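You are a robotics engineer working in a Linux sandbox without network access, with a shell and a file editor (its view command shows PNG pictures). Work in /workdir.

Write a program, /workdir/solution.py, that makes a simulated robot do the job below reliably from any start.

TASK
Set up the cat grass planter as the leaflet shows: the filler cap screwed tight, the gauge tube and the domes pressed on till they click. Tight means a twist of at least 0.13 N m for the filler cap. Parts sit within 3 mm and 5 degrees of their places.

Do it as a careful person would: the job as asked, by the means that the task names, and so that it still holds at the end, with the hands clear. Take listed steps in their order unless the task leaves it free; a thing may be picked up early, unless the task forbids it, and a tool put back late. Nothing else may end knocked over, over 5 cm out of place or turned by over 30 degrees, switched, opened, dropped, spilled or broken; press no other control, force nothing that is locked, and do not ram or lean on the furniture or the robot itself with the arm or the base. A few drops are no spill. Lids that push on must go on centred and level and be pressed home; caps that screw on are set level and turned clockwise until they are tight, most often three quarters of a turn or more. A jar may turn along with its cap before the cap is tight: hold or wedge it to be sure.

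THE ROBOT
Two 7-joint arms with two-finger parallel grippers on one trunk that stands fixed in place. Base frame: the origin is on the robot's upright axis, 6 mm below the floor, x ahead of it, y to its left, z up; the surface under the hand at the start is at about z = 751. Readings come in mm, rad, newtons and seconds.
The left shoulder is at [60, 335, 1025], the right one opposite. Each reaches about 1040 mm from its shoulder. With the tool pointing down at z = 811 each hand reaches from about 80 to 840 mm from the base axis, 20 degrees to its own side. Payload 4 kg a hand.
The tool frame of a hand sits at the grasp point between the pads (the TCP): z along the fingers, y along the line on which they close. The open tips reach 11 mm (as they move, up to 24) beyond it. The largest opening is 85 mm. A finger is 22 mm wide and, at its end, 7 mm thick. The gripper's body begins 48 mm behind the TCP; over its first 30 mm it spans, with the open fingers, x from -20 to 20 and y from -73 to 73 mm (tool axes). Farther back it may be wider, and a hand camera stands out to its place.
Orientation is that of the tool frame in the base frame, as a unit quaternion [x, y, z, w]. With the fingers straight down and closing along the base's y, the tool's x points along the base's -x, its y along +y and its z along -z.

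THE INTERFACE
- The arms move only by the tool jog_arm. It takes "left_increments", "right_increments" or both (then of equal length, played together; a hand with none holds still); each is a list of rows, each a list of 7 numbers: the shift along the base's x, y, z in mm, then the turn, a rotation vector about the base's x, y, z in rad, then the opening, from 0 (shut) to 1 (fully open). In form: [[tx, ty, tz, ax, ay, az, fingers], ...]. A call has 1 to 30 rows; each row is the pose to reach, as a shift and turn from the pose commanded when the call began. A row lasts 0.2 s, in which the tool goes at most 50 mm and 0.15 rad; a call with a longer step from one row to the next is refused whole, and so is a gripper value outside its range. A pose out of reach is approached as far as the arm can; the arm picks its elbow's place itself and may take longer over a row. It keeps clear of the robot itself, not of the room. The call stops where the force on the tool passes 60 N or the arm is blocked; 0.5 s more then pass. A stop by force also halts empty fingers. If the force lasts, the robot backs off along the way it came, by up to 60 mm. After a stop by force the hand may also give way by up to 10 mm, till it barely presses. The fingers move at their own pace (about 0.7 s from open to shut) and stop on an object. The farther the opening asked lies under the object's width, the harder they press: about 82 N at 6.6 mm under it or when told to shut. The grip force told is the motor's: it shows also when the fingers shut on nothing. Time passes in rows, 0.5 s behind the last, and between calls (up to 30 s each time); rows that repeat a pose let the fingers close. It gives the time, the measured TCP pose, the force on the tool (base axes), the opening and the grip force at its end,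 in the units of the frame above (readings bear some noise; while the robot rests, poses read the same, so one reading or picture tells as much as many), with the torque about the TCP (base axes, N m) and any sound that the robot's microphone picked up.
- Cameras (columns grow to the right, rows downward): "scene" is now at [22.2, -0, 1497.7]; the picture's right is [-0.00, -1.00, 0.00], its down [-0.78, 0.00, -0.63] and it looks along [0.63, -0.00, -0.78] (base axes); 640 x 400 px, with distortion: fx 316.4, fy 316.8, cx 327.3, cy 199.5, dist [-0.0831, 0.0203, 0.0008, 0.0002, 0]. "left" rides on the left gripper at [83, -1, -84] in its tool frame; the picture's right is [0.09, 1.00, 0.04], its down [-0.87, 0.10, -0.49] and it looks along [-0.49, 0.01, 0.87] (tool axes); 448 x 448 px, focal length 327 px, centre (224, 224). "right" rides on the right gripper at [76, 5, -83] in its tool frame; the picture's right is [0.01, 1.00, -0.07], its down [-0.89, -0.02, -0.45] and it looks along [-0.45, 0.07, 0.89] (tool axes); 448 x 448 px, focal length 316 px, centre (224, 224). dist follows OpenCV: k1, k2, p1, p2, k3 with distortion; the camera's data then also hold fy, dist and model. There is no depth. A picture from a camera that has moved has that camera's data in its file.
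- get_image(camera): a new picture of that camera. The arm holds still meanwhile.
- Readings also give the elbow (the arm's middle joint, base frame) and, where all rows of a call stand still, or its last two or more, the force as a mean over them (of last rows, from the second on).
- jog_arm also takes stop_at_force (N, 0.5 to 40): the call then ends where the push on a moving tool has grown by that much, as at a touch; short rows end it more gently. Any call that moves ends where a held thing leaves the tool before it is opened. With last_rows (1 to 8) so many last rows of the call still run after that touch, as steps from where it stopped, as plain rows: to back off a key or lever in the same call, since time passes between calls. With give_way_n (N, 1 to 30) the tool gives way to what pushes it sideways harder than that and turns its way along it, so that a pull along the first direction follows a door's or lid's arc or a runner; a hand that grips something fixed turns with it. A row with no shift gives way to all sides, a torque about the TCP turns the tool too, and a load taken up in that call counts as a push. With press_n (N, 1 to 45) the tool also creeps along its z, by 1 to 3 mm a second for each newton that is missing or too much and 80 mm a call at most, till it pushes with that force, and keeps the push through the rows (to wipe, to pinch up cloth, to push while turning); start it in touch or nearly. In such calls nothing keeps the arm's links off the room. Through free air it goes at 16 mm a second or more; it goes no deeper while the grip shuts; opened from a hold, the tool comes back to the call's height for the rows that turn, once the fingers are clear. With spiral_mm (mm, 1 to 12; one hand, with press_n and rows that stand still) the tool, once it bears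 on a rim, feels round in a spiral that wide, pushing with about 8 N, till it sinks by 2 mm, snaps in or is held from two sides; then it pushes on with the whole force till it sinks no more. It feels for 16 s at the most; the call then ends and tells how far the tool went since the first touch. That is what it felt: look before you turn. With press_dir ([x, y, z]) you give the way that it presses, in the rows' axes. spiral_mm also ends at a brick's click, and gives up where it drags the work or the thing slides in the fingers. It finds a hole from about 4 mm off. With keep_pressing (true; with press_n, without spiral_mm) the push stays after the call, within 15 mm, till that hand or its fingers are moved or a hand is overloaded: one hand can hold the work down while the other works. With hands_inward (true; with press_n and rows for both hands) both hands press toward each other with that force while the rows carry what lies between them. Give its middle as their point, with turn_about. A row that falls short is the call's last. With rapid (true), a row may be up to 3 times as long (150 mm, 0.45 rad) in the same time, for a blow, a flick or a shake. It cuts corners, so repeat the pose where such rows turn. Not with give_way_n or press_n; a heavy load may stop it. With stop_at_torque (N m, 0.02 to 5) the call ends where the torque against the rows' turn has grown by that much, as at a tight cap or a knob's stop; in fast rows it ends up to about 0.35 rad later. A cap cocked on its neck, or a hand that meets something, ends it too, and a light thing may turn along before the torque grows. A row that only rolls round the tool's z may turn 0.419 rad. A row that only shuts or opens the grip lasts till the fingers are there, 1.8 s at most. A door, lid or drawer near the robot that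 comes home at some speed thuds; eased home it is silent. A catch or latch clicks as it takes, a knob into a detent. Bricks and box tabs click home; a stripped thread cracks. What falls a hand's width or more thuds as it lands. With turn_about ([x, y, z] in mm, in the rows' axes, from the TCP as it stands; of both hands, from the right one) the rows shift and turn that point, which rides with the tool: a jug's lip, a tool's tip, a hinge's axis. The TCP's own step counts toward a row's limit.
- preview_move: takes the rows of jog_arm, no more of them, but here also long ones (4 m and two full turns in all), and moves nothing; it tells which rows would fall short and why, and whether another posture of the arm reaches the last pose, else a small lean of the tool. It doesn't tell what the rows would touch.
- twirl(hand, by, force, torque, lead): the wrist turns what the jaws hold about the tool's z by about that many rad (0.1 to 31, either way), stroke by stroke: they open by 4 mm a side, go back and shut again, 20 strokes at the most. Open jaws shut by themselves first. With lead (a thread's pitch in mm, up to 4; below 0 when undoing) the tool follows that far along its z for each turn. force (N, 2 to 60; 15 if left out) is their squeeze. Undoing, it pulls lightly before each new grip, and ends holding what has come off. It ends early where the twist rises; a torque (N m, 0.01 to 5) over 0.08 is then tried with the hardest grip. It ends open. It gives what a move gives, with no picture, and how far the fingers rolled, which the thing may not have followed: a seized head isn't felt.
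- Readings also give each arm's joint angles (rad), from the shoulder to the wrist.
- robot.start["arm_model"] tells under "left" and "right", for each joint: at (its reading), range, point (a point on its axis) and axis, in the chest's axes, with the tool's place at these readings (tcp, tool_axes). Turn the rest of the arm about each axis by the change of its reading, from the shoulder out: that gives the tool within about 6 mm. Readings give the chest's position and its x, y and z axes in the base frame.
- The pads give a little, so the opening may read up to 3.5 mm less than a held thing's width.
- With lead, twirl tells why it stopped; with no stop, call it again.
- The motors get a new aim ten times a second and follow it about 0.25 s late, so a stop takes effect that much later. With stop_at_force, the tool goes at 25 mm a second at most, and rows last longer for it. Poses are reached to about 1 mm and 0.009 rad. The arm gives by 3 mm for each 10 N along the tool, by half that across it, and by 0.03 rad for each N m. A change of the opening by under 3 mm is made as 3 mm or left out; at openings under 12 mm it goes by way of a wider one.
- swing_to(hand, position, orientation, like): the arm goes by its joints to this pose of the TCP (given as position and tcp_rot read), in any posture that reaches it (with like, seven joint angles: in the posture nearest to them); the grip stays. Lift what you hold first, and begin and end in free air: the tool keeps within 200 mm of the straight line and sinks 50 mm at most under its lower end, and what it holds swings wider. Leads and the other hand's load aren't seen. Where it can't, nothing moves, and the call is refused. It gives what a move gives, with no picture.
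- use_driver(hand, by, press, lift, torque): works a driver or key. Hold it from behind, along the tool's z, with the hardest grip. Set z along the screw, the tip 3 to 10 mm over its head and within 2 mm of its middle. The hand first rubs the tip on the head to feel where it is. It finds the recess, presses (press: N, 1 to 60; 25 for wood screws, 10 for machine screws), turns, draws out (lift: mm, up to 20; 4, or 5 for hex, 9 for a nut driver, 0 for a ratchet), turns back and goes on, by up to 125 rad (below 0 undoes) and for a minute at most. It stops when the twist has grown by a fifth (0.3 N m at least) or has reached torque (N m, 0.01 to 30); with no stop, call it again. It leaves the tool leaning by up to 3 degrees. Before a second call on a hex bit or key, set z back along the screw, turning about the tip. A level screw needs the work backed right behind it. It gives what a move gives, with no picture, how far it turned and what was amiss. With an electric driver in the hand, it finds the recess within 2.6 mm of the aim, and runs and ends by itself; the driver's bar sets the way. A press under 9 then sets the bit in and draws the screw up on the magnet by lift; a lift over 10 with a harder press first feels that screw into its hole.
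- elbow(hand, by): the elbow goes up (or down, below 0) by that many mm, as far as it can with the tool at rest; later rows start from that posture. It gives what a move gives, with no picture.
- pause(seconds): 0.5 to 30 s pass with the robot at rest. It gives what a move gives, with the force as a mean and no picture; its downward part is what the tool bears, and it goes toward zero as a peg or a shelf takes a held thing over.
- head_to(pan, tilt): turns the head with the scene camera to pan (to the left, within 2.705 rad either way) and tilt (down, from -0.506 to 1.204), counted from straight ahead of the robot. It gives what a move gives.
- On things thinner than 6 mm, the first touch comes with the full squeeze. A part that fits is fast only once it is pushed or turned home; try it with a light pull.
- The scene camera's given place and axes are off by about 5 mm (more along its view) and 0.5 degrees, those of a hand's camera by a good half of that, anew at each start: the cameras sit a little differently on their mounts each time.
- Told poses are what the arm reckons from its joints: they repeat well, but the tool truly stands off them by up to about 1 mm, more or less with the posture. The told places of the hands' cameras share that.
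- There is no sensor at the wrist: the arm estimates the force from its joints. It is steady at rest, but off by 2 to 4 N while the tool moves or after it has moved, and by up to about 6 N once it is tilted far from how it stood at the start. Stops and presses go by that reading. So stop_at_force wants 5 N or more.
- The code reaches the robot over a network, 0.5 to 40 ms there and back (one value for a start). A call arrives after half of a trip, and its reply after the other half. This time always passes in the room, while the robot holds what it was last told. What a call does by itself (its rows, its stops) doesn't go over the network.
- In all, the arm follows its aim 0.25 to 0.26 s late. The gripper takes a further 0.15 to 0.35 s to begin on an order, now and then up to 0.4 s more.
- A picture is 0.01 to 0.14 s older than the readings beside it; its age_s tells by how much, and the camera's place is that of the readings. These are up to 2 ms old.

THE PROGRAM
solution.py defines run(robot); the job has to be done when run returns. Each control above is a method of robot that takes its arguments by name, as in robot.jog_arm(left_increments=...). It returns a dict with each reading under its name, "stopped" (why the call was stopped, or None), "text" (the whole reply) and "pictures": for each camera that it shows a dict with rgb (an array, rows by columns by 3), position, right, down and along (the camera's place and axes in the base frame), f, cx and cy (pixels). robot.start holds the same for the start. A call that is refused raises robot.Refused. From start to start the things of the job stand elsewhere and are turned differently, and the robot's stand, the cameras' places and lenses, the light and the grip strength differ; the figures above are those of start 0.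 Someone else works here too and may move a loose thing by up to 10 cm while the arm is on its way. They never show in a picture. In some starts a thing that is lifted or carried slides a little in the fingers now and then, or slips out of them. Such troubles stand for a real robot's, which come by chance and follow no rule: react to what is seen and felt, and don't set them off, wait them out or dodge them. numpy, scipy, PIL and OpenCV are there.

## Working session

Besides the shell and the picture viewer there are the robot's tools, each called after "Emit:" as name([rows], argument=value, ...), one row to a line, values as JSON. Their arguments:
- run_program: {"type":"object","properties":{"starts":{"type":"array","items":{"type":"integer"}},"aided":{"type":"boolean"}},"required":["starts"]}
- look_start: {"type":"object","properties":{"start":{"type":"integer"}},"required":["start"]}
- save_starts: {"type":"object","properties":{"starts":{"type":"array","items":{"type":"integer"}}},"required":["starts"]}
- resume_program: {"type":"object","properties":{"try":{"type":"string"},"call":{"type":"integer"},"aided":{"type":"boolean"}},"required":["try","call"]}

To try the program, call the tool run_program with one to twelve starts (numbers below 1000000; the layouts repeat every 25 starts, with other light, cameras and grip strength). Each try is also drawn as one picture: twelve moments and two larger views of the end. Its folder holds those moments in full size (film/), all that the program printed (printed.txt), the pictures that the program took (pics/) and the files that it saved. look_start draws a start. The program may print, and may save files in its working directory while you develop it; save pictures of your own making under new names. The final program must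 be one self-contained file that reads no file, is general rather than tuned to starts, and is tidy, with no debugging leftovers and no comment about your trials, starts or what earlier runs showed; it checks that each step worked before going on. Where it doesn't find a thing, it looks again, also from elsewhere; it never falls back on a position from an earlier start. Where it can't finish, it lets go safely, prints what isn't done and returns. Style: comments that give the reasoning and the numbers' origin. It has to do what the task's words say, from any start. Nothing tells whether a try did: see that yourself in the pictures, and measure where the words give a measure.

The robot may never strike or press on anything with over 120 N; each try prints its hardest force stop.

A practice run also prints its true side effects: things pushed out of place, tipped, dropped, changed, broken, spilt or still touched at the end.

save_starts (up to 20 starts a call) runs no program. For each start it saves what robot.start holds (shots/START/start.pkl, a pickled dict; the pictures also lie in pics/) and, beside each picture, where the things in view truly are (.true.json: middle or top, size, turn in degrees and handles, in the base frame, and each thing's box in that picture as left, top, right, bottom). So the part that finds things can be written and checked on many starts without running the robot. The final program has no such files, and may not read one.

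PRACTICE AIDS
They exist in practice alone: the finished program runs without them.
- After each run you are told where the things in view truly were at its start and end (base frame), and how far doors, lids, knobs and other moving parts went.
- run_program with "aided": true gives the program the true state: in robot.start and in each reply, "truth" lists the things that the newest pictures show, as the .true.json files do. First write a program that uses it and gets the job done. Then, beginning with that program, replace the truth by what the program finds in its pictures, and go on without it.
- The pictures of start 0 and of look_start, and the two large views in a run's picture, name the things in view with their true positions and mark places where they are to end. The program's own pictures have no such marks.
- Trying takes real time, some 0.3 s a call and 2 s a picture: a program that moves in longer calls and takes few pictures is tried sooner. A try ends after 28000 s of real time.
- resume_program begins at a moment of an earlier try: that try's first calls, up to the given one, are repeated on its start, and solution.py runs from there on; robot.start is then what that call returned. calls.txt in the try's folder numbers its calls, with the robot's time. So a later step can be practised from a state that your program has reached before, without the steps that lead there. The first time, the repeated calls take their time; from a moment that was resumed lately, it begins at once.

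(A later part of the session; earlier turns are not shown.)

```bash
cd /workdir && cat src/d_view.py src/e_hand.py
```

```text
# ---------------------------------------------------------------- pictures

class View:
    """A picture with its camera's pose; for a hand camera also the tool's pose and the gap."""

    def __init__(self, picture, mount=None, tool=None, gap=None):
        axes = np.column_stack([picture[k] for k in ("right", "down", "along")])
        self.told = Pose(picture["position"], Rotation.from_matrix(axes).as_matrix())
        self.camera = self.told * mount if mount else self.told
        self.tool = tool
        self.focal = np.array([picture["f"], picture.get("fy", picture["f"])])
        self.centre = np.array([picture["cx"], picture["cy"]]) - 0.5
        self.dist = np.array(picture.get("dist", np.zeros(5)), float)
        self.raw = cv2.GaussianBlur(np.asarray(picture["rgb"], np.float32), (0, 0), 0.8)
        self.size = np.array(self.raw.shape[1::-1])
        self.balance(np.median(self.raw) * np.ones(3))
        self.covered = np.zeros(self.raw.shape[:2], np.uint8)
        for corners in finger_blocks(gap) if tool else ():
            self.cover(tool(corners))

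    def balance(self, grey):
        """Scales the channels so that this colour becomes 100, 100, 100, and splits the picture
        into brightness, red against green and blue against yellow."""
        self.rgb = self.raw * (100 / np.maximum(grey, 1)).astype(np.float32)
        r, g, b = cv2.split(self.rgb)
        self.planes = cv2.merge([(r + g + b) / 3, r - g, b - (r + g) / 2])
        self.hsv = cv2.cvtColor(self.rgb, cv2.COLOR_RGB2HSV)
        self.hsv[..., 0] = (self.hsv[..., 0] + 60) % 360 - 60
        self.fields = {}

    def tinted(self, shape):
        """1 where the picture has a colour that this part may have."""
        if shape not in self.fields:
            inside = [((self.hsv >= low) & (self.hsv <= high)).all(-1) for low, high in TINTS[shape]]
            self.fields[shape] = np.any(inside, axis=0).astype(np.float32)
        return self.fields[shape]

    def project(self, points, camera=None):
        v = (camera or self.camera).local(points)
        xy = v[..., :2] / np.maximum(v[..., 2:], 1.0)
        if self.dist.any():
            r2 = np.minimum((xy ** 2).sum(-1, keepdims=True), 3.0)
            xy = xy * (1 + self.dist[0] * r2 + self.dist[1] * r2 ** 2)
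        return xy * self.focal + self.centre

    def on_plane(self, pixels, z):
        """Where the pixels' rays meet the level plane at height z."""
        xy = seen = (np.asarray(pixels, float) - self.centre) / self.focal
        for _ in range(5):
            r2 = (xy ** 2).sum(-1, keepdims=True)
            xy = seen / (1 + self.dist[0] * r2 + self.dist[1] * r2 ** 2)
        ray = np.concatenate([xy, np.ones_like(xy[..., :1])], -1) @ self.camera.R.T
        return self.camera.p + ray * (z - self.camera.p[2]) / np.minimum(ray[..., 2:], -0.05)

    def shows(self, points, hidden_too=False):
        """Which points lie in the picture, and not behind the fingers or whatever else is covered."""
        uv = self.project(points)
        inside = ((uv > 3) & (uv < self.size - 4)).all(-1)
        return inside if hidden_too else inside & (self.sample(self.covered, uv[None])[0] == 0)

    def cover(self, points):
        """Sets aside the part of the picture that these points span, with a margin."""
        hull = cv2.convexHull(np.round(self.project(points)).astype(np.int32))
        cv2.fillConvexPoly(self.covered, hull, 1)
        cv2.polylines(self.covered, [hull], True, 1, 7)

    @staticmethod
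    def sample(image, uv):
        uv = np.asarray(uv, np.float32)
        return cv2.remap(image, uv[..., 0], uv[..., 1], cv2.INTER_LINEAR, borderMode=cv2.BORDER_REPLICATE)

    def outline(self, shape, pose):
        """The shape's visible edge points: in its own frame, as pixels, and their normals there."""
        edges = shape.seen_from(pose.local(self.camera.p), on_side(pose))
        points = pose(edges[:, :3])
        uv = self.project(points)
        tangent = self.project(points + 0.1 * edges[:, 3:] @ pose.R.T) - uv
        normal = unit(tangent[:, ::-1] * [-1, 1] + 1e-9)
        keep = self.shows(points, shape is PADS) if len(points) else np.zeros(0, bool)
        return edges[keep, :3], uv[keep], normal[keep]

    def edge_field(self, shade, blur):
        """Each pixel's edge as a vector at twice the edge's angle, of length 1 for a clear edge.
        Doubling makes light-to-dark and dark-to-light alike, and lets clutter average out."""
        if (shade, blur) not in self.fields:
            weighted = self.planes * np.float32([shade, 1, 1]) / 8
            square = ((cv2.Sobel(weighted, -1, 1, 0) + 1j * cv2.Sobel(weighted, -1, 0, 1)) ** 2).sum(-1)
            field = cv2.GaussianBlur(cv2.merge([square.real, square.imag]), (0, 0), blur)
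            self.fields[shade, blur] = field / (np.linalg.norm(field, axis=-1, keepdims=True) + 4)
        return self.fields[shade, blur]

    def score(self, shape, pose, shifts, blur=1.0):
        """For each shift of the pose, how well the outline lies on edges: 1 at best, 0 on clutter."""
        points, _, normal = self.outline(shape, pose)
        if len(points) < 8:
            return np.zeros(len(shifts))
        some = np.linspace(0, len(points) - 1, min(len(points), 60)).astype(int)
        nx, ny = normal[some].T
        field = self.sample(self.edge_field(shape.shade, blur), self.project(pose(points[some]) + shifts[:, None]))
        return (field[..., 0] * (nx * nx - ny * ny) + field[..., 1] * 2 * nx * ny).mean(1)

    def match(self, shape, pose, reach):
        """Looks across each edge, up to reach pixels, for the picture's own edge."""
        points, uv, normal = self.outline(shape, pose)
        if not len(points):
            return points, uv, normal, np.zeros(0)
        offsets = np.arange(-reach - 1.5, reach + 1.6, 0.5)
        across = uv[:, None] + offsets[:, None] * normal[:, None]
        along = 1.5 * normal[:, None, ::-1] * [-1, 1]
        strip = sum(self.sample(self.planes, across + k * along) for k in (-1, 0, 1)) / 3
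        step = np.linalg.norm((strip[:, 4:] - strip[:, :-4]) * [shape.shade, 1, 1], axis=-1)
        offsets = offsets[3:-3]
        before, here, after = step[:, :-2], step[:, 1:-1], step[:, 2:]
        peak = (here >= before) & (here > after)
        merit = peak * here / (here + 20) * np.exp(-(offsets / reach) ** 2)
        i, k = np.arange(len(points)), merit.argmax(1)
        a, b, c = before[i, k], here[i, k], after[i, k]
        found = offsets[k] + 0.25 * (a - c) / np.minimum(a - 2 * b + c, -1e-6)
        weight = peak[i, k] * b ** 2 / (b ** 2 + 6 ** 2)
        return points, uv + np.where(weight > 0, found, 0)[:, None] * normal, normal, weight


def fit(model, spread, reaches=(6, 4, 2.5, 2)):
    """Lays shapes on their edges in the pictures. model(x) lists (view, camera, shape, pose);
    x starts at zero and is expected within spread. Returns x and, for each entry of the model,
    the share of its visible edge that was found within a pixel."""
    spread = np.array(spread, float)
    x = np.zeros(len(spread))
    for reach in reaches:
        matches = []
        for view, camera, shape, pose in model(x):
            view.camera = camera
            matches.append(view.match(shape, pose, reach))
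        strength = np.concatenate([m[3] for m in matches])

        def misses(at):
            return [((view.project(pose(points), camera) - uv) * normal).sum(1)
                    for (view, camera, _, pose), (points, uv, normal, _) in zip(model(at), matches)]

        miss = np.concatenate(misses(x))
        slope = np.column_stack([(np.concatenate(misses(x + 1e-3 * d)) - miss) * 1e3 for d in np.diag(spread)])
        step = np.zeros(len(x))
        for _ in range(5):
            # Neighbouring points err alike, so each counts as if it were good to two pixels only.
            weight = strength / (1 + ((miss + slope @ step) / (0.25 * reach)) ** 2) / 4
            normal_matrix = slope.T @ (slope * weight[:, None]) + np.eye(len(x))
            step = -np.linalg.solve(normal_matrix, slope.T @ (weight * miss) + x / spread)
        x = x + step * spread
    return x, [float((m[3] * (np.abs(e) < 1)).sum() / max(len(e), 20)) for m, e in zip(matches, misses(x))]


# ---------------------------------------------------------------- arms

UPPER_ARM, FOREARM, WRIST_TO_TCP = 420.8, 314.3, 309.5      # from the arm model
ELBOW_UP = [0.0, 0.4, -0.3, 1.5, 0.1, 1.0, 0.0]             # joint angles far from every limit


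def tool_axes(yaw, tilt):
    """The fingers close along a level line. The camera is on the side of the heading yaw,
    and the fingers lean toward that side by tilt, which lengthens the reach."""
    c, s, ahead = np.cos(tilt), np.sin(tilt), level(yaw)
    return np.column_stack([c * ahead + s * UP, level(yaw - np.pi / 2), s * ahead - c * UP])


def tool_angles(R):
    return np.arctan2(R[0, 1], -R[1, 1]), np.arctan2(R[2, 0], -R[2, 2])


class Hand:
    """One arm with its gripper and camera. Both hands share the newest readings."""

    def __init__(self, robot, name, readings):
        self.robot, self.name, self.readings = robot, name, readings
        self.side = 1 if name == "left" else -1
        self.shoulder = np.array([60.0, 335.0 * self.side, 1025.0])
        self.mount = Pose([0, 0, 0])
        self.opening = 85.0
        self.load = None
        self.heard = ""

    def read(self, what):
        return np.array(self.readings[f"{self.name}_{what}"], float)

    @property
    def pose(self):
        return Pose(self.read("position"), Rotation.from_quat(self.read("tcp_rot")).as_matrix())

    @property
    def gap(self):
        return float(self.read("finger_gap"))

    @property
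    def gripping(self):
        return self.read("gripper_force") > 2.5 and self.gap > 5

    @property
    def wound(self):
        """Whether the shoulder and the upper arm have twisted far toward their limits of 3.05 rad."""
        return np.abs(self.read("joint angles")[[0, 2]]).max() > 2.0

    def jog(self, poses, **options):
        """Runs through the poses, one a row; tells why it stopped early, if it did."""
        here = self.pose
        rows = [[*(q.p - here.p), *Rotation.from_matrix(q.R @ here.R.T).as_rotvec(), self.opening / 85] for q in poses]
        reply = self.robot.jog_arm(**{f"{self.name}_increments": np.array(rows).tolist()}, **options)
        self.readings.update(reply)
        self.heard += str(reply.get("heard") or "")
        if (reply["stopped"] and 'asked' not in reply["stopped"]) or reply.get("heard"): log("   reply:", reply["stopped"], reply.get("heard"))  # DEV
        if self.load and ("left the tool" in (reply["stopped"] or "") or not self.gripping):
            raise Trouble("it slipped out of the fingers")
        return reply["stopped"]

    def ease(self, tool):
        """The room, about in rad, that the arm has left at this pose with its elbow up;
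        negative where it can't get there."""
        wrist = tool.p - WRIST_TO_TCP * tool.axis
        stretch = wrist - self.shoulder
        length = np.linalg.norm(stretch)
        room = min(UPPER_ARM + FOREARM - 6 - length, length - 280, wrist[0] - 240) / 120
        if room < 0:
            return room
        raised = np.arccos((UPPER_ARM ** 2 + length ** 2 - FOREARM ** 2) / (2 * UPPER_ARM * length))
        out = stretch / length
        elbow = UPPER_ARM * (np.cos(raised) * out + np.sin(raised) * unit(UP - out * out[2]))
        forearm = unit(stretch - elbow) @ tool.R
        bend, roll = np.arccos(forearm[2]), abs(heading(forearm))
        # The wrist bends 2.04 rad and rolls 3.05 rad at most, and may flip over when it is straight.
        return min(room, 1.97 - bend, bend - 0.35, 2.8 - roll)

    def path(self, start, goal, pace=45.0, rows=None):
        """Poses along the straight way, a row's worth apart, the wrist rolling by the far side."""
        ends = []
        for tool in start, goal:
            yaw, tilt = tool_angles(tool.R)
            outward = heading(tool.p - WRIST_TO_TCP * tool.axis - self.shoulder)
            ends.append([*tool.p, outward + wrap(yaw - outward), tilt])
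        way = np.subtract(ends[1], ends[0])
        rows = rows or int(max(np.linalg.norm(way[:3]) / pace, np.linalg.norm(way[3:]) / 0.12)) + 1
        return [Pose(q[:3], tool_axes(*q[3:])) for q in np.linspace(*ends, rows + 1)[1:]]

    def follow(self, path):
        path = path + path[-1:]
        for first in range(0, len(path), 30):
            if self.jog(path[first:first + 30]):
                raise Trouble(f"the {self.name} arm met something")

    def move(self, goal, pace=45.0, within=2.5):
        """Goes through free air. Rows count from the commanded pose, which differs from the
        measured one after a push; so it goes again for whatever is left."""
        for _ in range(4):
            self.follow(self.path(self.pose, goal, pace))
            if np.linalg.norm(self.pose.p - goal.p) < within and np.abs(self.pose.R - goal.R).max() < 0.01 * within:
                return
        raise Trouble(f"the {self.name} arm fell short")

    def lower(self, goal, beyond=0.0, force=8.0):
        """Gets in line over the goal, then goes down slowly to it and so much beyond, or until it
        touches; tells whether it touched."""
        drop = self.pose.p[2] - goal.p[2]
        if np.linalg.norm((self.pose.p - goal.p)[:2]) > 4 or np.abs(self.pose.R - goal.R).max() > 0.04:
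            self.move(goal.moved(UP * drop), pace=15)
        heights = np.linspace(drop, -beyond, int(np.clip((drop + beyond) / 4, 2, 28)) + 1)
        return bool(self.jog([goal.moved(UP * z) for z in [*heights, -beyond]], stop_at_force=force))

    def descend(self, goal, pause, beyond=0.0, force=8.0):
        """The same, but takes aim once more at this height over the goal."""
        return self.lower(goal.moved(UP * pause), 0, force) or self.lower(goal, beyond, force)

    def push(self, force, rows=6):
        """Bears down with this force, and returns the way of it. The arm gives in such a way that
        a push straight down would drift outward by 0.13 mm for each mm, so it leans inward."""
        way = unit(-UP - 0.13 * level(heading(self.pose.p - self.shoulder)))
        self.jog([self.pose] * rows, press_n=force, press_dir=way.tolist())
        return way

    def grip(self, opening):
        self.opening = float(np.clip(opening, 0, 85))
        self.jog([self.pose] * 3)

    def swing(self, tool):
        """Goes to the pose by its joints, into a sound posture; tells whether it could."""
        try:
            self.readings.update(self.robot.swing_to(
                hand=self.name, position=tool.p.tolist(), like=ELBOW_UP,
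                orientation=Rotation.from_matrix(tool.R).as_quat().tolist()))
        except self.robot.Refused:
            return False
        return True

    def park(self):
        """Out to its own side, at the height of the start: clear of the work, of the other arm
        and of the head's view. This also unwinds the arm."""
        tool = Pose([400, 430 * self.side, 1080], tool_axes(0, 0.2))
        if np.linalg.norm(self.pose.p - tool.p) > 10 or self.wound:
            if self.pose.p[2] < 990:
                # A swing may sink by 50 mm, so it begins from higher up.
                self.jog(self.path(self.pose, self.pose.moved(70 * UP + 30 * unit(tool.p - self.pose.p))))
            if not self.swing(tool):
                self.follow(self.path(self.pose, tool))
                self.swing(tool)

    def picture(self):
        return View(self.robot.get_image(camera=self.name)["pictures"][self.name], self.mount, self.pose, self.gap)

    def viewpoint(self, point, distance, swing, slant):
        """A pose in reach that shows the point from that distance, or None. The camera sits near
        (79, 0, -84), and the part of its picture that the fingers leave free is centred 15 degrees
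        off the tool's axis. swing turns the view from the line of the arm, slant from the vertical."""
        sight = np.array([79, 0, -84]) + distance * np.array([-np.sin(rad(15)), 0, np.cos(rad(15))])
        for share in 1.0, 0.6, 0.3, 0.0:
            for tilt in rad([15, 8, 22, 30, 0, 38, 46]) + slant:
                R = tool_axes(heading(point - self.shoulder) + swing * share, tilt)
                tool = Pose(point - R @ sight, R)
                if self.ease(tool) > 0.1 and tilt < rad(50):
                    return tool
        return None
```

```bash
cd /workdir && cat src/f_find.py
```

```text
# ---------------------------------------------------------------- finding things

SIGHT = 520.0       # farther off than this, a part is too few pixels wide to be told for sure


def middle(shape, pose):
    return pose(UP * shape.height / 2)


def end_for_end(shape, pose):
    return pose * Pose(UP * shape.height, turn([np.pi, 0, 0]))


def beyond_board(board, points):
    """How far the points lie outside the board's edge (negative on the board)."""
    return (np.abs(board.local(points)[..., :2]) - BOARD_HALF).max(-1)


def floor_at(board, points):
    return board.p[2] - BOARD_THICK * (beyond_board(board, points) > 0)


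def in_sight(view, shape, pose):
    """Whether the picture shows the part from near enough, and from at least 30 degrees above."""
    ray = view.camera.p - pose.p
    near = np.linalg.norm(ray) < min(SIGHT, 2 * ray[2])
    return near and view.shows(pose(shape.skin)).mean() > (0.3 if shape is DECK else 0.75)


def tint_factor(shape, pose, share):
    """What is left of an outline's score if only this share of the part has its colour. A clear part
    lets others through and a standing one has its shade, but one on its side shows it all over."""
    return np.minimum(1.0, share / (0.3 if shape.clear else 0.9 if on_side(pose) else 0.6))


def likeness(view, shape, pose):
    """How much the picture looks like this part at this pose, by outline and by colour, 0 to 1."""
    skin = pose(shape.skin)
    skin = skin[view.shows(skin)]
    if len(skin) < 3:
        return 0.0
    share = view.sample(view.tinted(shape), view.project(skin)[None]).mean()
    return float(view.score(shape, pose, np.zeros((1, 3)))[0] * tint_factor(shape, pose, share))


def suggest(view, shape, rests, grounds):
    """Poses, likeliest first, at which the picture may show the part in one of these rest poses.
    Each ground is a height and a test for the points that it lies under."""
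    tinted = view.tinted(shape) * (view.covered == 0)
    pixels = 2 * np.argwhere(cv2.blur(tinted, (15, 15))[::2, ::2] > 0.15)[:, ::-1]
    tile = pixels // 64 @ [1, 100]
    found = []
    for rest, (z, under) in product(rests, grounds):
        up = middle(shape, rest)[2]
        spots = view.on_plane(pixels, z + up) - UP * up
        possible = under(spots) & (np.linalg.norm(spots - view.camera.p, axis=1) < min(SIGHT, 2 * (view.camera.p[2] - z)))
        for t in np.unique(tile[possible]):
            near = spots[possible & (tile == t)]
            skin = view.project(rest(shape.skin) + near[:, None])
            share = (view.sample(tinted, skin) * ((skin > 0) & (skin < view.size)).all(-1)).mean(1)
            near, share = near[share > 0.45], share[share > 0.45]
            if len(near):
                centre = near.mean(0)
                score = view.score(shape, rest.moved(centre), near - centre) * tint_factor(shape, rest, share)
                found.append((score.max(), rest.moved(near[score.argmax()])))
    return [pose for score, pose in sorted(found, key=lambda f: -f[0]) if score > 0.4]


def fit_round(views, shape, pose, height=0.5, lean=rad(0.3)):
    """Fits a round part, with this much doubt about its height and lean; returns pose and likeness."""
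    def model(x):
        moved = pose.moved(x[:3], x[3:], middle(shape, pose))
        return [(view, view.camera, shape, moved) for view in views]
    x, _ = fit(model, [4, 4, height, lean, lean, rad(10) * np.sin(pose.lean) + 1e-4], (5, 3, 2))
    pose = model(x)[0][3]
    return pose, np.mean(sorted(likeness(view, shape, pose) for view in views)[-2:])


def near_edge(board, shape, pose):
    return -12 < beyond_board(board, middle(shape, pose)) < shape.radius + 15


def settle(views, board, shape, pose):
    """Fits a loose round part to the views that show it, in a pose in which it can rest."""
    views = [view for view in views if in_sight(view, shape, pose)]
    if not views:
        return pose, 0.0
    if not near_edge(board, shape, pose):
        return fit_round(views, shape, pose)
    if pose.lean > rad(50):
        return fit_round(views, shape, pose, 4, rad(5))
    # Near the board's edge it stands on the board, on the table, or leans from the one to the other.
    # Where its top is, which shows best, tells which of these can be.
    r, h = shape.radius_at(0), shape.height - 3
    top = fit_round(views, shape, pose, 4, rad(8))[0](UP * h)
    at = board.local(top)
    outward = board.R @ (at - np.clip(at, [-BOARD_HALF[0], -BOARD_HALF[1], -999], [*BOARD_HALF, 999]))
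    over, options = np.linalg.norm(outward), []
    if not 5 < over < r - 3:
        flat, quality = fit_round(views, shape, Pose([*top[:2], board.p[2] - BOARD_THICK * (over > 5)]))
        options.append((quality - 0.05, flat, quality))
    if over > 5:
        chord = (over + r + np.sqrt(max((over + r) ** 2 - 4 * BOARD_THICK * h, 0))) / 2
        sine = min(BOARD_THICK / chord, 0.45)
        leaning = shape.resting(unit(outward) * sine + UP * np.sqrt(1 - sine ** 2))
        leaning = leaning.moved([*(top - leaning(UP * h))[:2], board.p[2] - BOARD_THICK])
        leaning, quality = fit_round(views, shape, leaning, 0.7, rad(1))
        options.append((quality, leaning, quality))
    return max(options, key=lambda option: option[0])[1:]


def sweep(view, shapes, centre, shifts, count, yaws=rad(np.arange(-180, 0, 3))):
    """The likeliest level poses of something long, tried at every shift and heading."""
    score = np.array([sum(view.score(shape, Pose(centre, turn(UP * yaw)), shifts, 1.5) for shape in shapes) for yaw in yaws])
    for _ in range(count):
        a, i = np.unravel_index(score.argmax(), score.shape)
        yield Pose(centre + shifts[i], turn(UP * yaws[a]))
        score[:, np.linalg.norm(shifts - shifts[i], axis=1) < 20] = 0


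def fit_level(views, shapes, pose, spread, reaches=(5, 3, 2)):
    """Fits x, y, z and heading; returns the pose and the share of its edges that was found."""
    def model(x):
        moved = pose.moved(x[:3], UP * x[3])
        return [(view, view.camera, shape, moved) for view in views for shape in shapes]
    x, found = fit(model, spread, reaches)
    return pose.moved(x[:3], UP * x[3]), np.mean(found)


def either_way(views, shape, pose, spread):
    """Fits something that looks nearly the same end for end, whichever way suits better."""
    return max((fit_level(views, [shape], pose.moved(0, UP * yaw), spread) for yaw in (0, np.pi)), key=lambda f: f[1])


def refine(views, shape, pose):
    if shape is DECK:
        return fit_level(views, [DECK], pose, [3, 3, 0.5, rad(2)])
    return fit_round(views, shape, pose)


def refind(views, shape, pose):
    """Fits a part where it was, unless it has clearly rolled or been nudged a little way from there."""
    shifts = grid(*[np.arange(-15, 16, 1.5)] * 2)
    shift = shifts[sum(view.score(shape, pose, shifts) for view in views).argmax()]
    stayed = refine(views, shape, pose)
    rolled = refine(views, shape, pose.moved(shift)) if np.linalg.norm(shift) > 2.5 else stayed
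    return rolled if rolled[1] > max(stayed[1] + 0.15, 0.45) else stayed


def balance_on_board(view, board):
    """Takes the board's grey as neutral, which removes the camera's colour cast and exposure."""
    points = board(grid(np.arange(-395, 400, 10), np.arange(-155, 160, 10)))
    points = points[view.shows(points)]
    if len(points) > 20:
        colours = view.sample(view.raw, view.project(points)[None])[0] + 1
        alike = np.abs(np.log(colours[:, None] / colours[::10])).max(-1) < 0.12
        pale = np.ptp(colours[::10], axis=1) < 0.3 * colours[::10].max(1)
        dark = colours[::10].mean(1) < 165
        view.balance(np.median(colours[alike[:, (alike.sum(0) * (0.05 + pale * dark)).argmax()]], 0))


def calibrate(views, trough):
    """Finds how a hand's camera truly sits, from the pads and from the trough seen from several sides.
    Returns the camera's pose against its told one, and the trough's pose."""
    shifts = grid(*[np.arange(-7, 7.1, 0.7)] * 2, np.arange(-13.5, 14, 1.5))
    mount = Pose(shifts[sum(view.score(PADS, view.tool, -shifts @ view.told.R.T) for view in views).argmax()])
    for view in views:
        view.camera = view.told * mount
    shifts = grid(*[np.arange(-70, 71, 2.5)] * 2, (-8, 0, 8))
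    turns = [trough.moved(0, UP * yaw) for yaw in rad([-2, -1, 0, 1, 2])]
    score = np.array([sum(view.score(TROUGH, pose, shifts, 1.5) for view in views[-3:]) for pose in turns])
    a, i = np.unravel_index(score.argmax(), score.shape)

    def unpack(x):
        return mount.moved(x[:3], x[3:6]), turns[a].moved(shifts[i] + x[6:9], UP * x[9])

    def model(x):
        sits, pose = unpack(x)
        return [(view, view.told * sits, *seen) for view in views for seen in ((PADS, view.tool), (TROUGH, pose))]
    x, found = fit(model, [2, 2, 2] + [rad(0.35)] * 3 + [4, 4, 6, rad(1)], (7, 5, 4, 2.5, 2))
    log("calibration", np.round(found, 2))
    if np.mean(found[-5::2]) < 0.4:
        raise Trouble("the trough doesn't show where the head saw it")
    for view, camera, _, _ in model(x):
        view.camera = camera
    return unpack(x)
```

```bash
cd /workdir && cat src/g_bench.py
```

```text
# ---------------------------------------------------------------- what lies where

# How many of each there are, and the likeness from which one is believed; clutter stays below it.
# Plain ones come first, so that a pot's inside or shadow isn't taken for a pellet or a dome.
KIT = {DECK: (1, 0.55), POT: (3, 0.62), CAP: (1, 0.6), FLOAT: (1, 0.6), PELLET: (3, 0.62), TUBE: (1, 0.45), DOME: (3, 0.42)}

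# The leaflet's steps. x is the place along the trough, z the height of the part's underside over
# the board once it is set in, and entry how much higher it may first meet something on its way down.
Seat = namedtuple("Seat", "name shape x z entry")
POT_HUES = {"yellow pot": 52, "green pot": 120, "orange pot": 27}       # from the filler to the gauge
STEPS = ([Seat("float", FLOAT, GAUGE, 8.0, 22), Seat("deck", DECK, 0.0, 56.0, 27),
          Seat("filler cap", CAP, FILLER, 80.0, 6), Seat("gauge tube", TUBE, GAUGE, 75.5, 14)] +
         [Seat(name, POT, x, 33.6, 40) for name, x in zip(POT_HUES, HOLES)] +
         [Seat(f"pellet in the {name}", PELLET, x, 38.3, 55) for name, x in zip(POT_HUES, HOLES)] +
         [Seat(f"dome on the {name}", DOME, x, 88.3, 17) for name, x in zip(POT_HUES, HOLES)])


class Thing:
    """A part of the kit."""

    def __init__(self, shape, pose, hue=0.0):
        self.shape, self.pose, self.hue = shape, pose, hue
        self.sure = True        # false while it has gone from its place, which is still kept clear of
        self.plain = True       # false if it may lie askew, and wants a close look before it is taken
        self.views = []         # the pictures of that close look
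        self.hold = None        # its pose in the tool while a hand has it
        self.taken = None       # the same, as it was when the fingers closed
        self.seat = None
        self.fast = False       # screwed tight or clicked on

    @property
    def middle(self):
        return middle(self.shape, self.pose)

    def reverse(self):
        """Notes that the part in the hand is the other way up than was thought."""
        self.pose, self.hold, self.taken = (end_for_end(self.shape, p) for p in (self.pose, self.hold, self.taken))


class Bench:
    """The board, the trough, which begins in its middle, and the parts seen so far."""

    def __init__(self, board):
        self.board, self.trough, self.things = board, board, []
        self.mirages = []       # shapes and places that a closer look didn't bear out

    def loose(self, shape=None):
        return [t for t in self.things if shape in (None, t.shape) and not t.seat and not t.hold]

    def seated(self, shape, x):
        return next((t for t in self.things if t.seat and t.shape is shape and t.seat.x == x), None)

    def missing(self, shape):
        return KIT[shape][0] - sum(t.sure for t in self.things if t.shape is shape)

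    def suited(self, seat):
        """The loose parts that may go in the seat. Pots are told apart by the order of their hues."""
        if seat.shape is not POT:
            return self.loose(seat.shape)
        pots = sorted((t for t in self.things if t.shape is POT), key=lambda t: t.hue)
        return [pots[sorted(POT_HUES, key=POT_HUES.get).index(seat.name)]] if len(pots) == 3 else []

    def top(self):
        """The height of the tallest thing; a standing float counts even before it is seen."""
        return max([self.board.p[2] + FLOAT.height] + [t.pose(t.shape.hull)[:, 2].max() for t in self.things if not t.hold])

    def skyline(self):
        """A function that tells the height of whatever is within about 10 mm of the spots under
        some points. Off the board, and on it while a part is missing, anything may stand."""
        def cells(points):
            return np.clip(self.board.local(points)[..., :2] / 2 + 400, 0, 799).astype(np.int32)

        rim = TROUGH.edges[:, 2] > 50
        solids = [self.board(grid((-490, 490), (-700, 220)))] if not any(map(self.missing, KIT)) else []
        if solids:
            solids += [self.trough(TROUGH.edges[rim, :3]), self.trough(grid((-155, 155), (-50, 50), (6,)))]
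            solids += [self.board(circle(18, 12, x, y)[:, :3]) for x, y in RING_PLACES]
            solids += [t.pose(t.shape.hull) for t in self.things if not t.hold]
        heights = np.full((800, 800), self.top(), np.float32)
        for points in sorted(solids, key=lambda points: points[:, 2].max()):
            cv2.fillConvexPoly(heights, cv2.convexHull(cells(points)), float(points[:, 2].max()))
        heights = cv2.dilate(heights, cv2.getStructuringElement(cv2.MORPH_ELLIPSE, (11, 11)))
        return lambda points: heights.T[tuple(np.moveaxis(cells(points), -1, 0))]

    def clearance(self, points, ignore=(), fixtures=True):
        """How near the points come to any part, and to the trough and the board's rings."""
        solids = [(t.shape.bulk, t.pose, t.shape.radius + t.shape.height) for t in self.things
                  if t not in ignore and not t.hold]
        solids += [(TROUGH.bulk, self.trough, 180), (RINGS, self.board, 380)] * fixtures
        nearest, points = 99.0, points[points[:, 2] < self.board.p[2] + 150]
        for bulk, pose, size in solids:
            near = points[np.abs(points - pose.p).max(1) < size + 45]
            nearest = bulk(pose.local(near)).min(initial=nearest)
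        return nearest

    # ---- the planter

    @property
    def base(self):
        """The pose of what shows best of the planter: the trough, or the deck once that is on."""
        deck = self.seated(DECK, 0)
        return deck.pose if deck else self.trough

    def over_planter(self, points):
        return (np.abs(self.trough.local(points)[..., :2]) < (147, 29)).all(-1)

    def seat_pose(self, seat):
        pot = self.seated(POT, seat.x)
        spot = pot.pose.p if pot else self.base([seat.x, 0, 0])
        return Pose([*spot[:2], self.board.p[2] + seat.z], self.base.R)

    def free_seats(self, shape):
        return [seat for seat in STEPS if seat.shape is shape and not self.seated(shape, seat.x)]

    def seat_of(self, thing):
        """The seat in which a loose part rightly sits, as it may after slipping from the fingers; or None."""
        for seat in self.free_seats(thing.shape):
            target = self.seat_pose(seat)
            turned = thing.shape is DECK and thing.pose.R[:, 0] @ target.R[:, 0] < np.cos(rad(1.5))
            there = np.linalg.norm(thing.middle - middle(thing.shape, target)) < 3 and thing.pose.lean < rad(5)
            if there and not turned and thing in self.suited(seat):
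                return seat
        return None

    def planter(self, only=None):
        """The planter, as far as it is built, as one shape in the base's frame; with the edges of
        only one part if so asked. Long edges are thinned out, as they look alike all along.
        The tube and the domes show too faintly to count, and so does what is behind them."""
        shape = DECK if self.seated(DECK, 0) else TROUGH
        parts = [(t, self.base.inverse() * t.pose) for t in self.things if t.seat and t.shape is not DECK]
        lengthwise = np.abs(shape.edges[:, 3]) == 1
        edges = [] if only else [shape.edges[lengthwise][::2], shape.edges[~lengthwise]]
        for thing, pose in parts:
            own = np.hstack([pose(thing.shape.edges[:, :3]), thing.shape.edges[:, 3:] @ pose.R.T])
            edges += [own[own[:, 2] > 25]] * (only in (None, thing) and thing.shape not in (TUBE, DOME))
        bulks = [lambda P, bulk=t.shape.bulk, pose=pose: bulk(pose.local(P)) for t, pose in parts]
        return Shape(union(shape.bulk, *bulks), edges, shade=shape.shade)

    def track(self, view, far=False):
        """Measures the planter's place afresh, near its last one or far round; tells whether it was
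        found. The trough slides easily, and this also takes out the arm's error in this posture."""
        shape, base = self.planter(), self.base
        if far:
            guesses = sweep(view, [shape], base.p, grid(*[np.arange(-130, 131, 3)] * 2), 5,
                            heading(base.R[:, 0]) + rad(np.arange(-40, 41, 2)))
        else:
            shifts = grid(np.arange(-18, 19, 1.5), np.arange(-12, 13, 1.5)) @ base.R.T
            guesses = base, base.moved(shifts[view.score(shape, base, shifts).argmax()])
        fits = [fit_level([view], [shape], guess, [1.5, 1.5, 0.4, rad(1)]) for guess in guesses]
        pose, found = max(fits, key=lambda f: f[1] - 0.005 * min(np.linalg.norm(f[0].p - base.p), 15))
        log("base", pose.p - base.p, f"{np.degrees(wrap(heading(pose.R[:, 0]) - heading(base.R[:, 0]))):.2f} q {found:.2f}")
        if found < (0.35 if np.linalg.norm(pose.p - base.p) < 3 else 0.45):
            return False
        change = pose * base.inverse()
        change.p[2] = 0
        self.trough = change * self.trough
        for thing in self.things:
            if thing.seat:
                thing.pose = change * thing.pose
        return True

    def centre(self, view, thing):
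        """Measures where a part sits within the play of its seat; tells whether it was seen there."""
        if thing.shape is DECK:
            pose, found = fit_level([view], [DECK], thing.pose, [1, 1, 0.01, rad(0.3)])
            shift = pose.p - thing.pose.p
        else:
            pose, found = fit_level([view], [self.planter(thing)], self.base, [0.8, 0.8, 0.01, 1e-5])
            shift = pose.p - self.base.p
        log("centre", NAMES[thing.shape], shift, f"q {found:.2f}")
        if found > 0.3:
            thing.pose = thing.pose.moved(shift)
        return found > 0.25

    # ---- the loose parts

    def verify(self, views, thing):
        """Sees whether a loose part is still there, and where exactly. A middling likeness,
        as in the hand's shadow, changes nothing; an empty place has next to none."""
        shape, enough = thing.shape, KIT[thing.shape][1]
        pose, quality = refind(views, shape, thing.pose)
        thing.sure = quality > 0.6 * enough
        if quality < 0.85 * enough or np.linalg.norm(pose.p - thing.pose.p) > 4: log("doubt" if thing.sure else "gone", NAMES[thing.shape], thing.middle, pose.p - thing.pose.p, f"q {quality:.2f}")  # DEV
        if quality > 0.85 * enough:
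            if np.linalg.norm(pose.p - thing.pose.p) > 5:
                thing.views = []
            thing.pose = refine(views + thing.views, shape, pose)[0] if thing.views else pose

    def update(self, views):
        """Checks the known parts against the pictures, then seeks those that are missing."""
        for thing in self.loose():
            clear = [view for view in views if in_sight(view, thing.shape, thing.pose) and not self.screened(view, thing)]
            if clear and thing.sure:
                self.verify(clear, thing)
        z = self.board.p[2]
        grounds = [(z, lambda P: (beyond_board(self.board, P) < 4) & ~self.over_planter(P)),
                   (z - BOARD_THICK, lambda P: np.abs(beyond_board(self.board, P) - 200) < 200)]
        for shape in KIT:
            self.seek(views, shape, grounds)

    def seek_on_planter(self, view, shape):
        """Seeks a part that fell: in a seat, in the trough or across it, on the deck or the pots."""
        seats = [pose for pose in map(self.seat_pose, self.free_seats(shape)) if in_sight(view, shape, pose)]
        self.adopt([view], shape, [refine([view], shape, pose) for pose in seats], 0.8 * KIT[shape][1], anywhere=True)
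        heights = [59] if shape is DECK else [8] if shape is FLOAT else [74, 93]
        self.seek([view], shape, [(self.board.p[2] + z, self.over_planter) for z in heights])

    def screened(self, view, thing):
        """Whether other things hide much of this one."""
        points = thing.pose(thing.shape.skin)
        others = [(t.shape, t.pose) for t in self.things if t is not thing and t.sure and
                  np.linalg.norm(t.middle - thing.middle) < 160 + t.shape.radius] + [(TROUGH, self.trough)]
        return np.any([hidden(shape.bulk, pose.local(points), pose.local(view.camera.p))
                       for shape, pose in others], axis=0).mean() > 0.3

    def vacant(self, shape, pose):
        """Whether nothing known is where this part would be."""
        point, girth = middle(shape, pose), min(shape.radius, 14) - 5
        for t in self.things:
            at = t.pose.local(point)
            if t.shape is DECK:
                inside = (np.abs(at[:2]) < (145, 27)).all() and not t.seat
            else:
                inside = t.shape.solid(at) < girth
            if inside and t.sure and not t.hold:
                return False
        return TROUGH.bulk(self.trough.local(point)) > girth

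    def mirage(self, shape, pose):
        """How often a closer look or a touch failed to find such a part there."""
        return sum(s is shape and np.linalg.norm(middle(shape, pose) - point) < 10 for s, point in self.mirages)

    def candidates(self, views, shape, rests, grounds):
        """Fitted poses of a round part with their likeness."""
        tried, found = [], []
        for view in views:
            poses = (p for p in suggest(view, shape, rests, grounds) if in_sight(view, shape, p) and self.vacant(shape, p))
            for pose in islice(poses, 12):
                if not any(np.linalg.norm(pose.p - p.p) < 8 and pose.axis @ p.axis > 0.9 for p in tried):
                    tried.append(pose)
                    found.append(settle(views, self.board, shape, pose))
        return found

    @staticmethod
    def deck_candidates(views, z, under):
        found = []
        for view in views:
            spots = view.on_plane(grid(np.arange(60, 390, 4), np.arange(20, 330, 4))[:, :2], z + 18) - UP * 18
            spots = spots[under(spots)]
            if len(spots) and not any(quality > 0.65 for _, quality in found):
                centre = view.on_plane(np.array([224, 140]), z)
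                found += [either_way([view], DECK, pose, [3, 3, 0.5, rad(2)])
                          for pose in sweep(view, [DECK], centre, spots - centre, 2) if view.shows(pose(DECK.skin)).mean() > 0.9]
        return found

    def seek(self, views, shape, grounds):
        """Adds what it can find of the missing parts of this shape, standing or else lying."""
        if not self.missing(shape):
            return
        if shape is DECK:
            found = self.deck_candidates(views, *grounds[0])
        else:
            found = self.candidates(views, shape, [shape.resting(UP)], grounds)
            self.adopt(views, shape, found, KIT[shape][1] + (1 if shape is TUBE else 0.15))
            if self.missing(shape):
                # A dome is so round that it passes for lying from any side.
                lying = self.candidates(views, shape, [shape.lying(yaw) for yaw in rad(np.arange(0, 360, 20))], grounds)
                found += [(pose, quality - 0.15 * (shape is DOME)) for pose, quality in lying]
        self.adopt(views, shape, found, KIT[shape][1])

    def adopt(self, views, shape, found, enough, anywhere=False):
        for pose, quality in sorted(found, key=lambda f: -f[1]):
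            believed = quality > enough + 0.1 * self.mirage(shape, pose)
            if believed and self.missing(shape) and (anywhere or self.vacant(shape, pose)):
                thing = Thing(shape, pose, self.hue(views, pose) if shape is POT else 0.0)
                gone = [t for t in self.loose(shape) if not t.sure]
                if gone:
                    old = min(gone, key=lambda t: np.linalg.norm(t.middle - thing.middle) + 20 * abs(t.hue - thing.hue))
                    self.things.remove(old)
                    # The tube's ends look alike, but rolling or being shifted doesn't swap them.
                    if shape is TUBE and old.pose.axis @ pose.axis < -0.7:
                        thing.pose = end_for_end(shape, pose)
                thing.plain = not gone and pose.lean < 0.07 and (shape is DECK or not near_edge(self.board, shape, pose))
                thing.plain |= self.mirage(shape, pose) > 1     # it keeps showing, so the fingers shall decide
                self.things.append(thing)
                log("found", NAMES[shape], thing.middle.round(), f"lean {np.degrees(pose.lean):.0f} q {quality:.2f} hue {thing.hue:.0f}")

    def propped(self, thing, pose):
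        """Whether the part could rest in this pose, against something else."""
        hull = pose(thing.shape.hull)
        held_up = self.clearance(hull, [thing]) < 4 or near_edge(self.board, thing.shape, pose)
        return held_up and (hull[:, 2] > floor_at(self.board, hull) - 4).mean() > 0.95

    def examine(self, thing, views):
        """Finds from pictures from two sides how a part lies; it may lean on anything."""
        shape, enough = thing.shape, KIT[thing.shape][1]
        views = [view for view in views if in_sight(view, shape, thing.pose)]
        pose, quality = refind(views, shape, thing.pose) if views else (thing.pose, 0.0)
        if views and shape is DECK:
            pose, quality = fit_level(views, [DECK], pose, [3, 3, 4, rad(2)])
        elif views:
            start = pose if np.linalg.norm(pose.p - thing.pose.p) > 4 else thing.pose
            guesses = [start] + [end_for_end(shape, start)] * bool(start.lean > 1 and shape is not TUBE)
            # From one side alone, a standing tube and a lying one look alike.
            rests = [shape.resting(UP)] if start.lean > 1 else [shape.lying(yaw) for yaw in rad(np.arange(0, 180, 20))]
            spot = np.array([*thing.middle[:2], floor_at(self.board, thing.middle)])
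            fits = [settle(views, self.board, shape, guess)
                    for guess in guesses + [rest.moved(spot) for rest in rests if shape is TUBE]]
            free = [fit_round(views, shape, guess.moved(0, tip, middle(shape, guess)), 6, rad(12))
                    for guess in guesses for tip in [0 * UP, *(0.3 * level(a) for a in rad([0, 90, 180, 270]))]]
            log("examine", np.round([q for _, q in fits + free], 2), [int(self.propped(thing, p)) for p, _ in free])
            # A free fit always does a little better, so it has to do clearly better to be believed.
            fits += [(pose, quality - 0.07) for pose, quality in free if self.propped(thing, pose)]
            pose, quality = max(fits, key=lambda f: f[1])
        log("examined", NAMES[shape], middle(shape, pose), f"lean {np.degrees(pose.lean):.0f} to {np.degrees(heading(pose.axis)):.0f} q {quality:.2f}")
        thing.sure = quality > 0.8 * enough
        if thing.sure:
            thing.pose, thing.views, thing.plain = pose, views, True
        else:
            self.mirages.append((shape, thing.middle))

    @staticmethod
    def hue(views, pose):
        collar = pose(circle(17, 54)[:, :3])
        return np.median([view.sample(view.hsv, np.round(view.project(collar))[None])[0, :, 0]
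                          for view in views if in_sight(view, POT, pose)] or 0)
```

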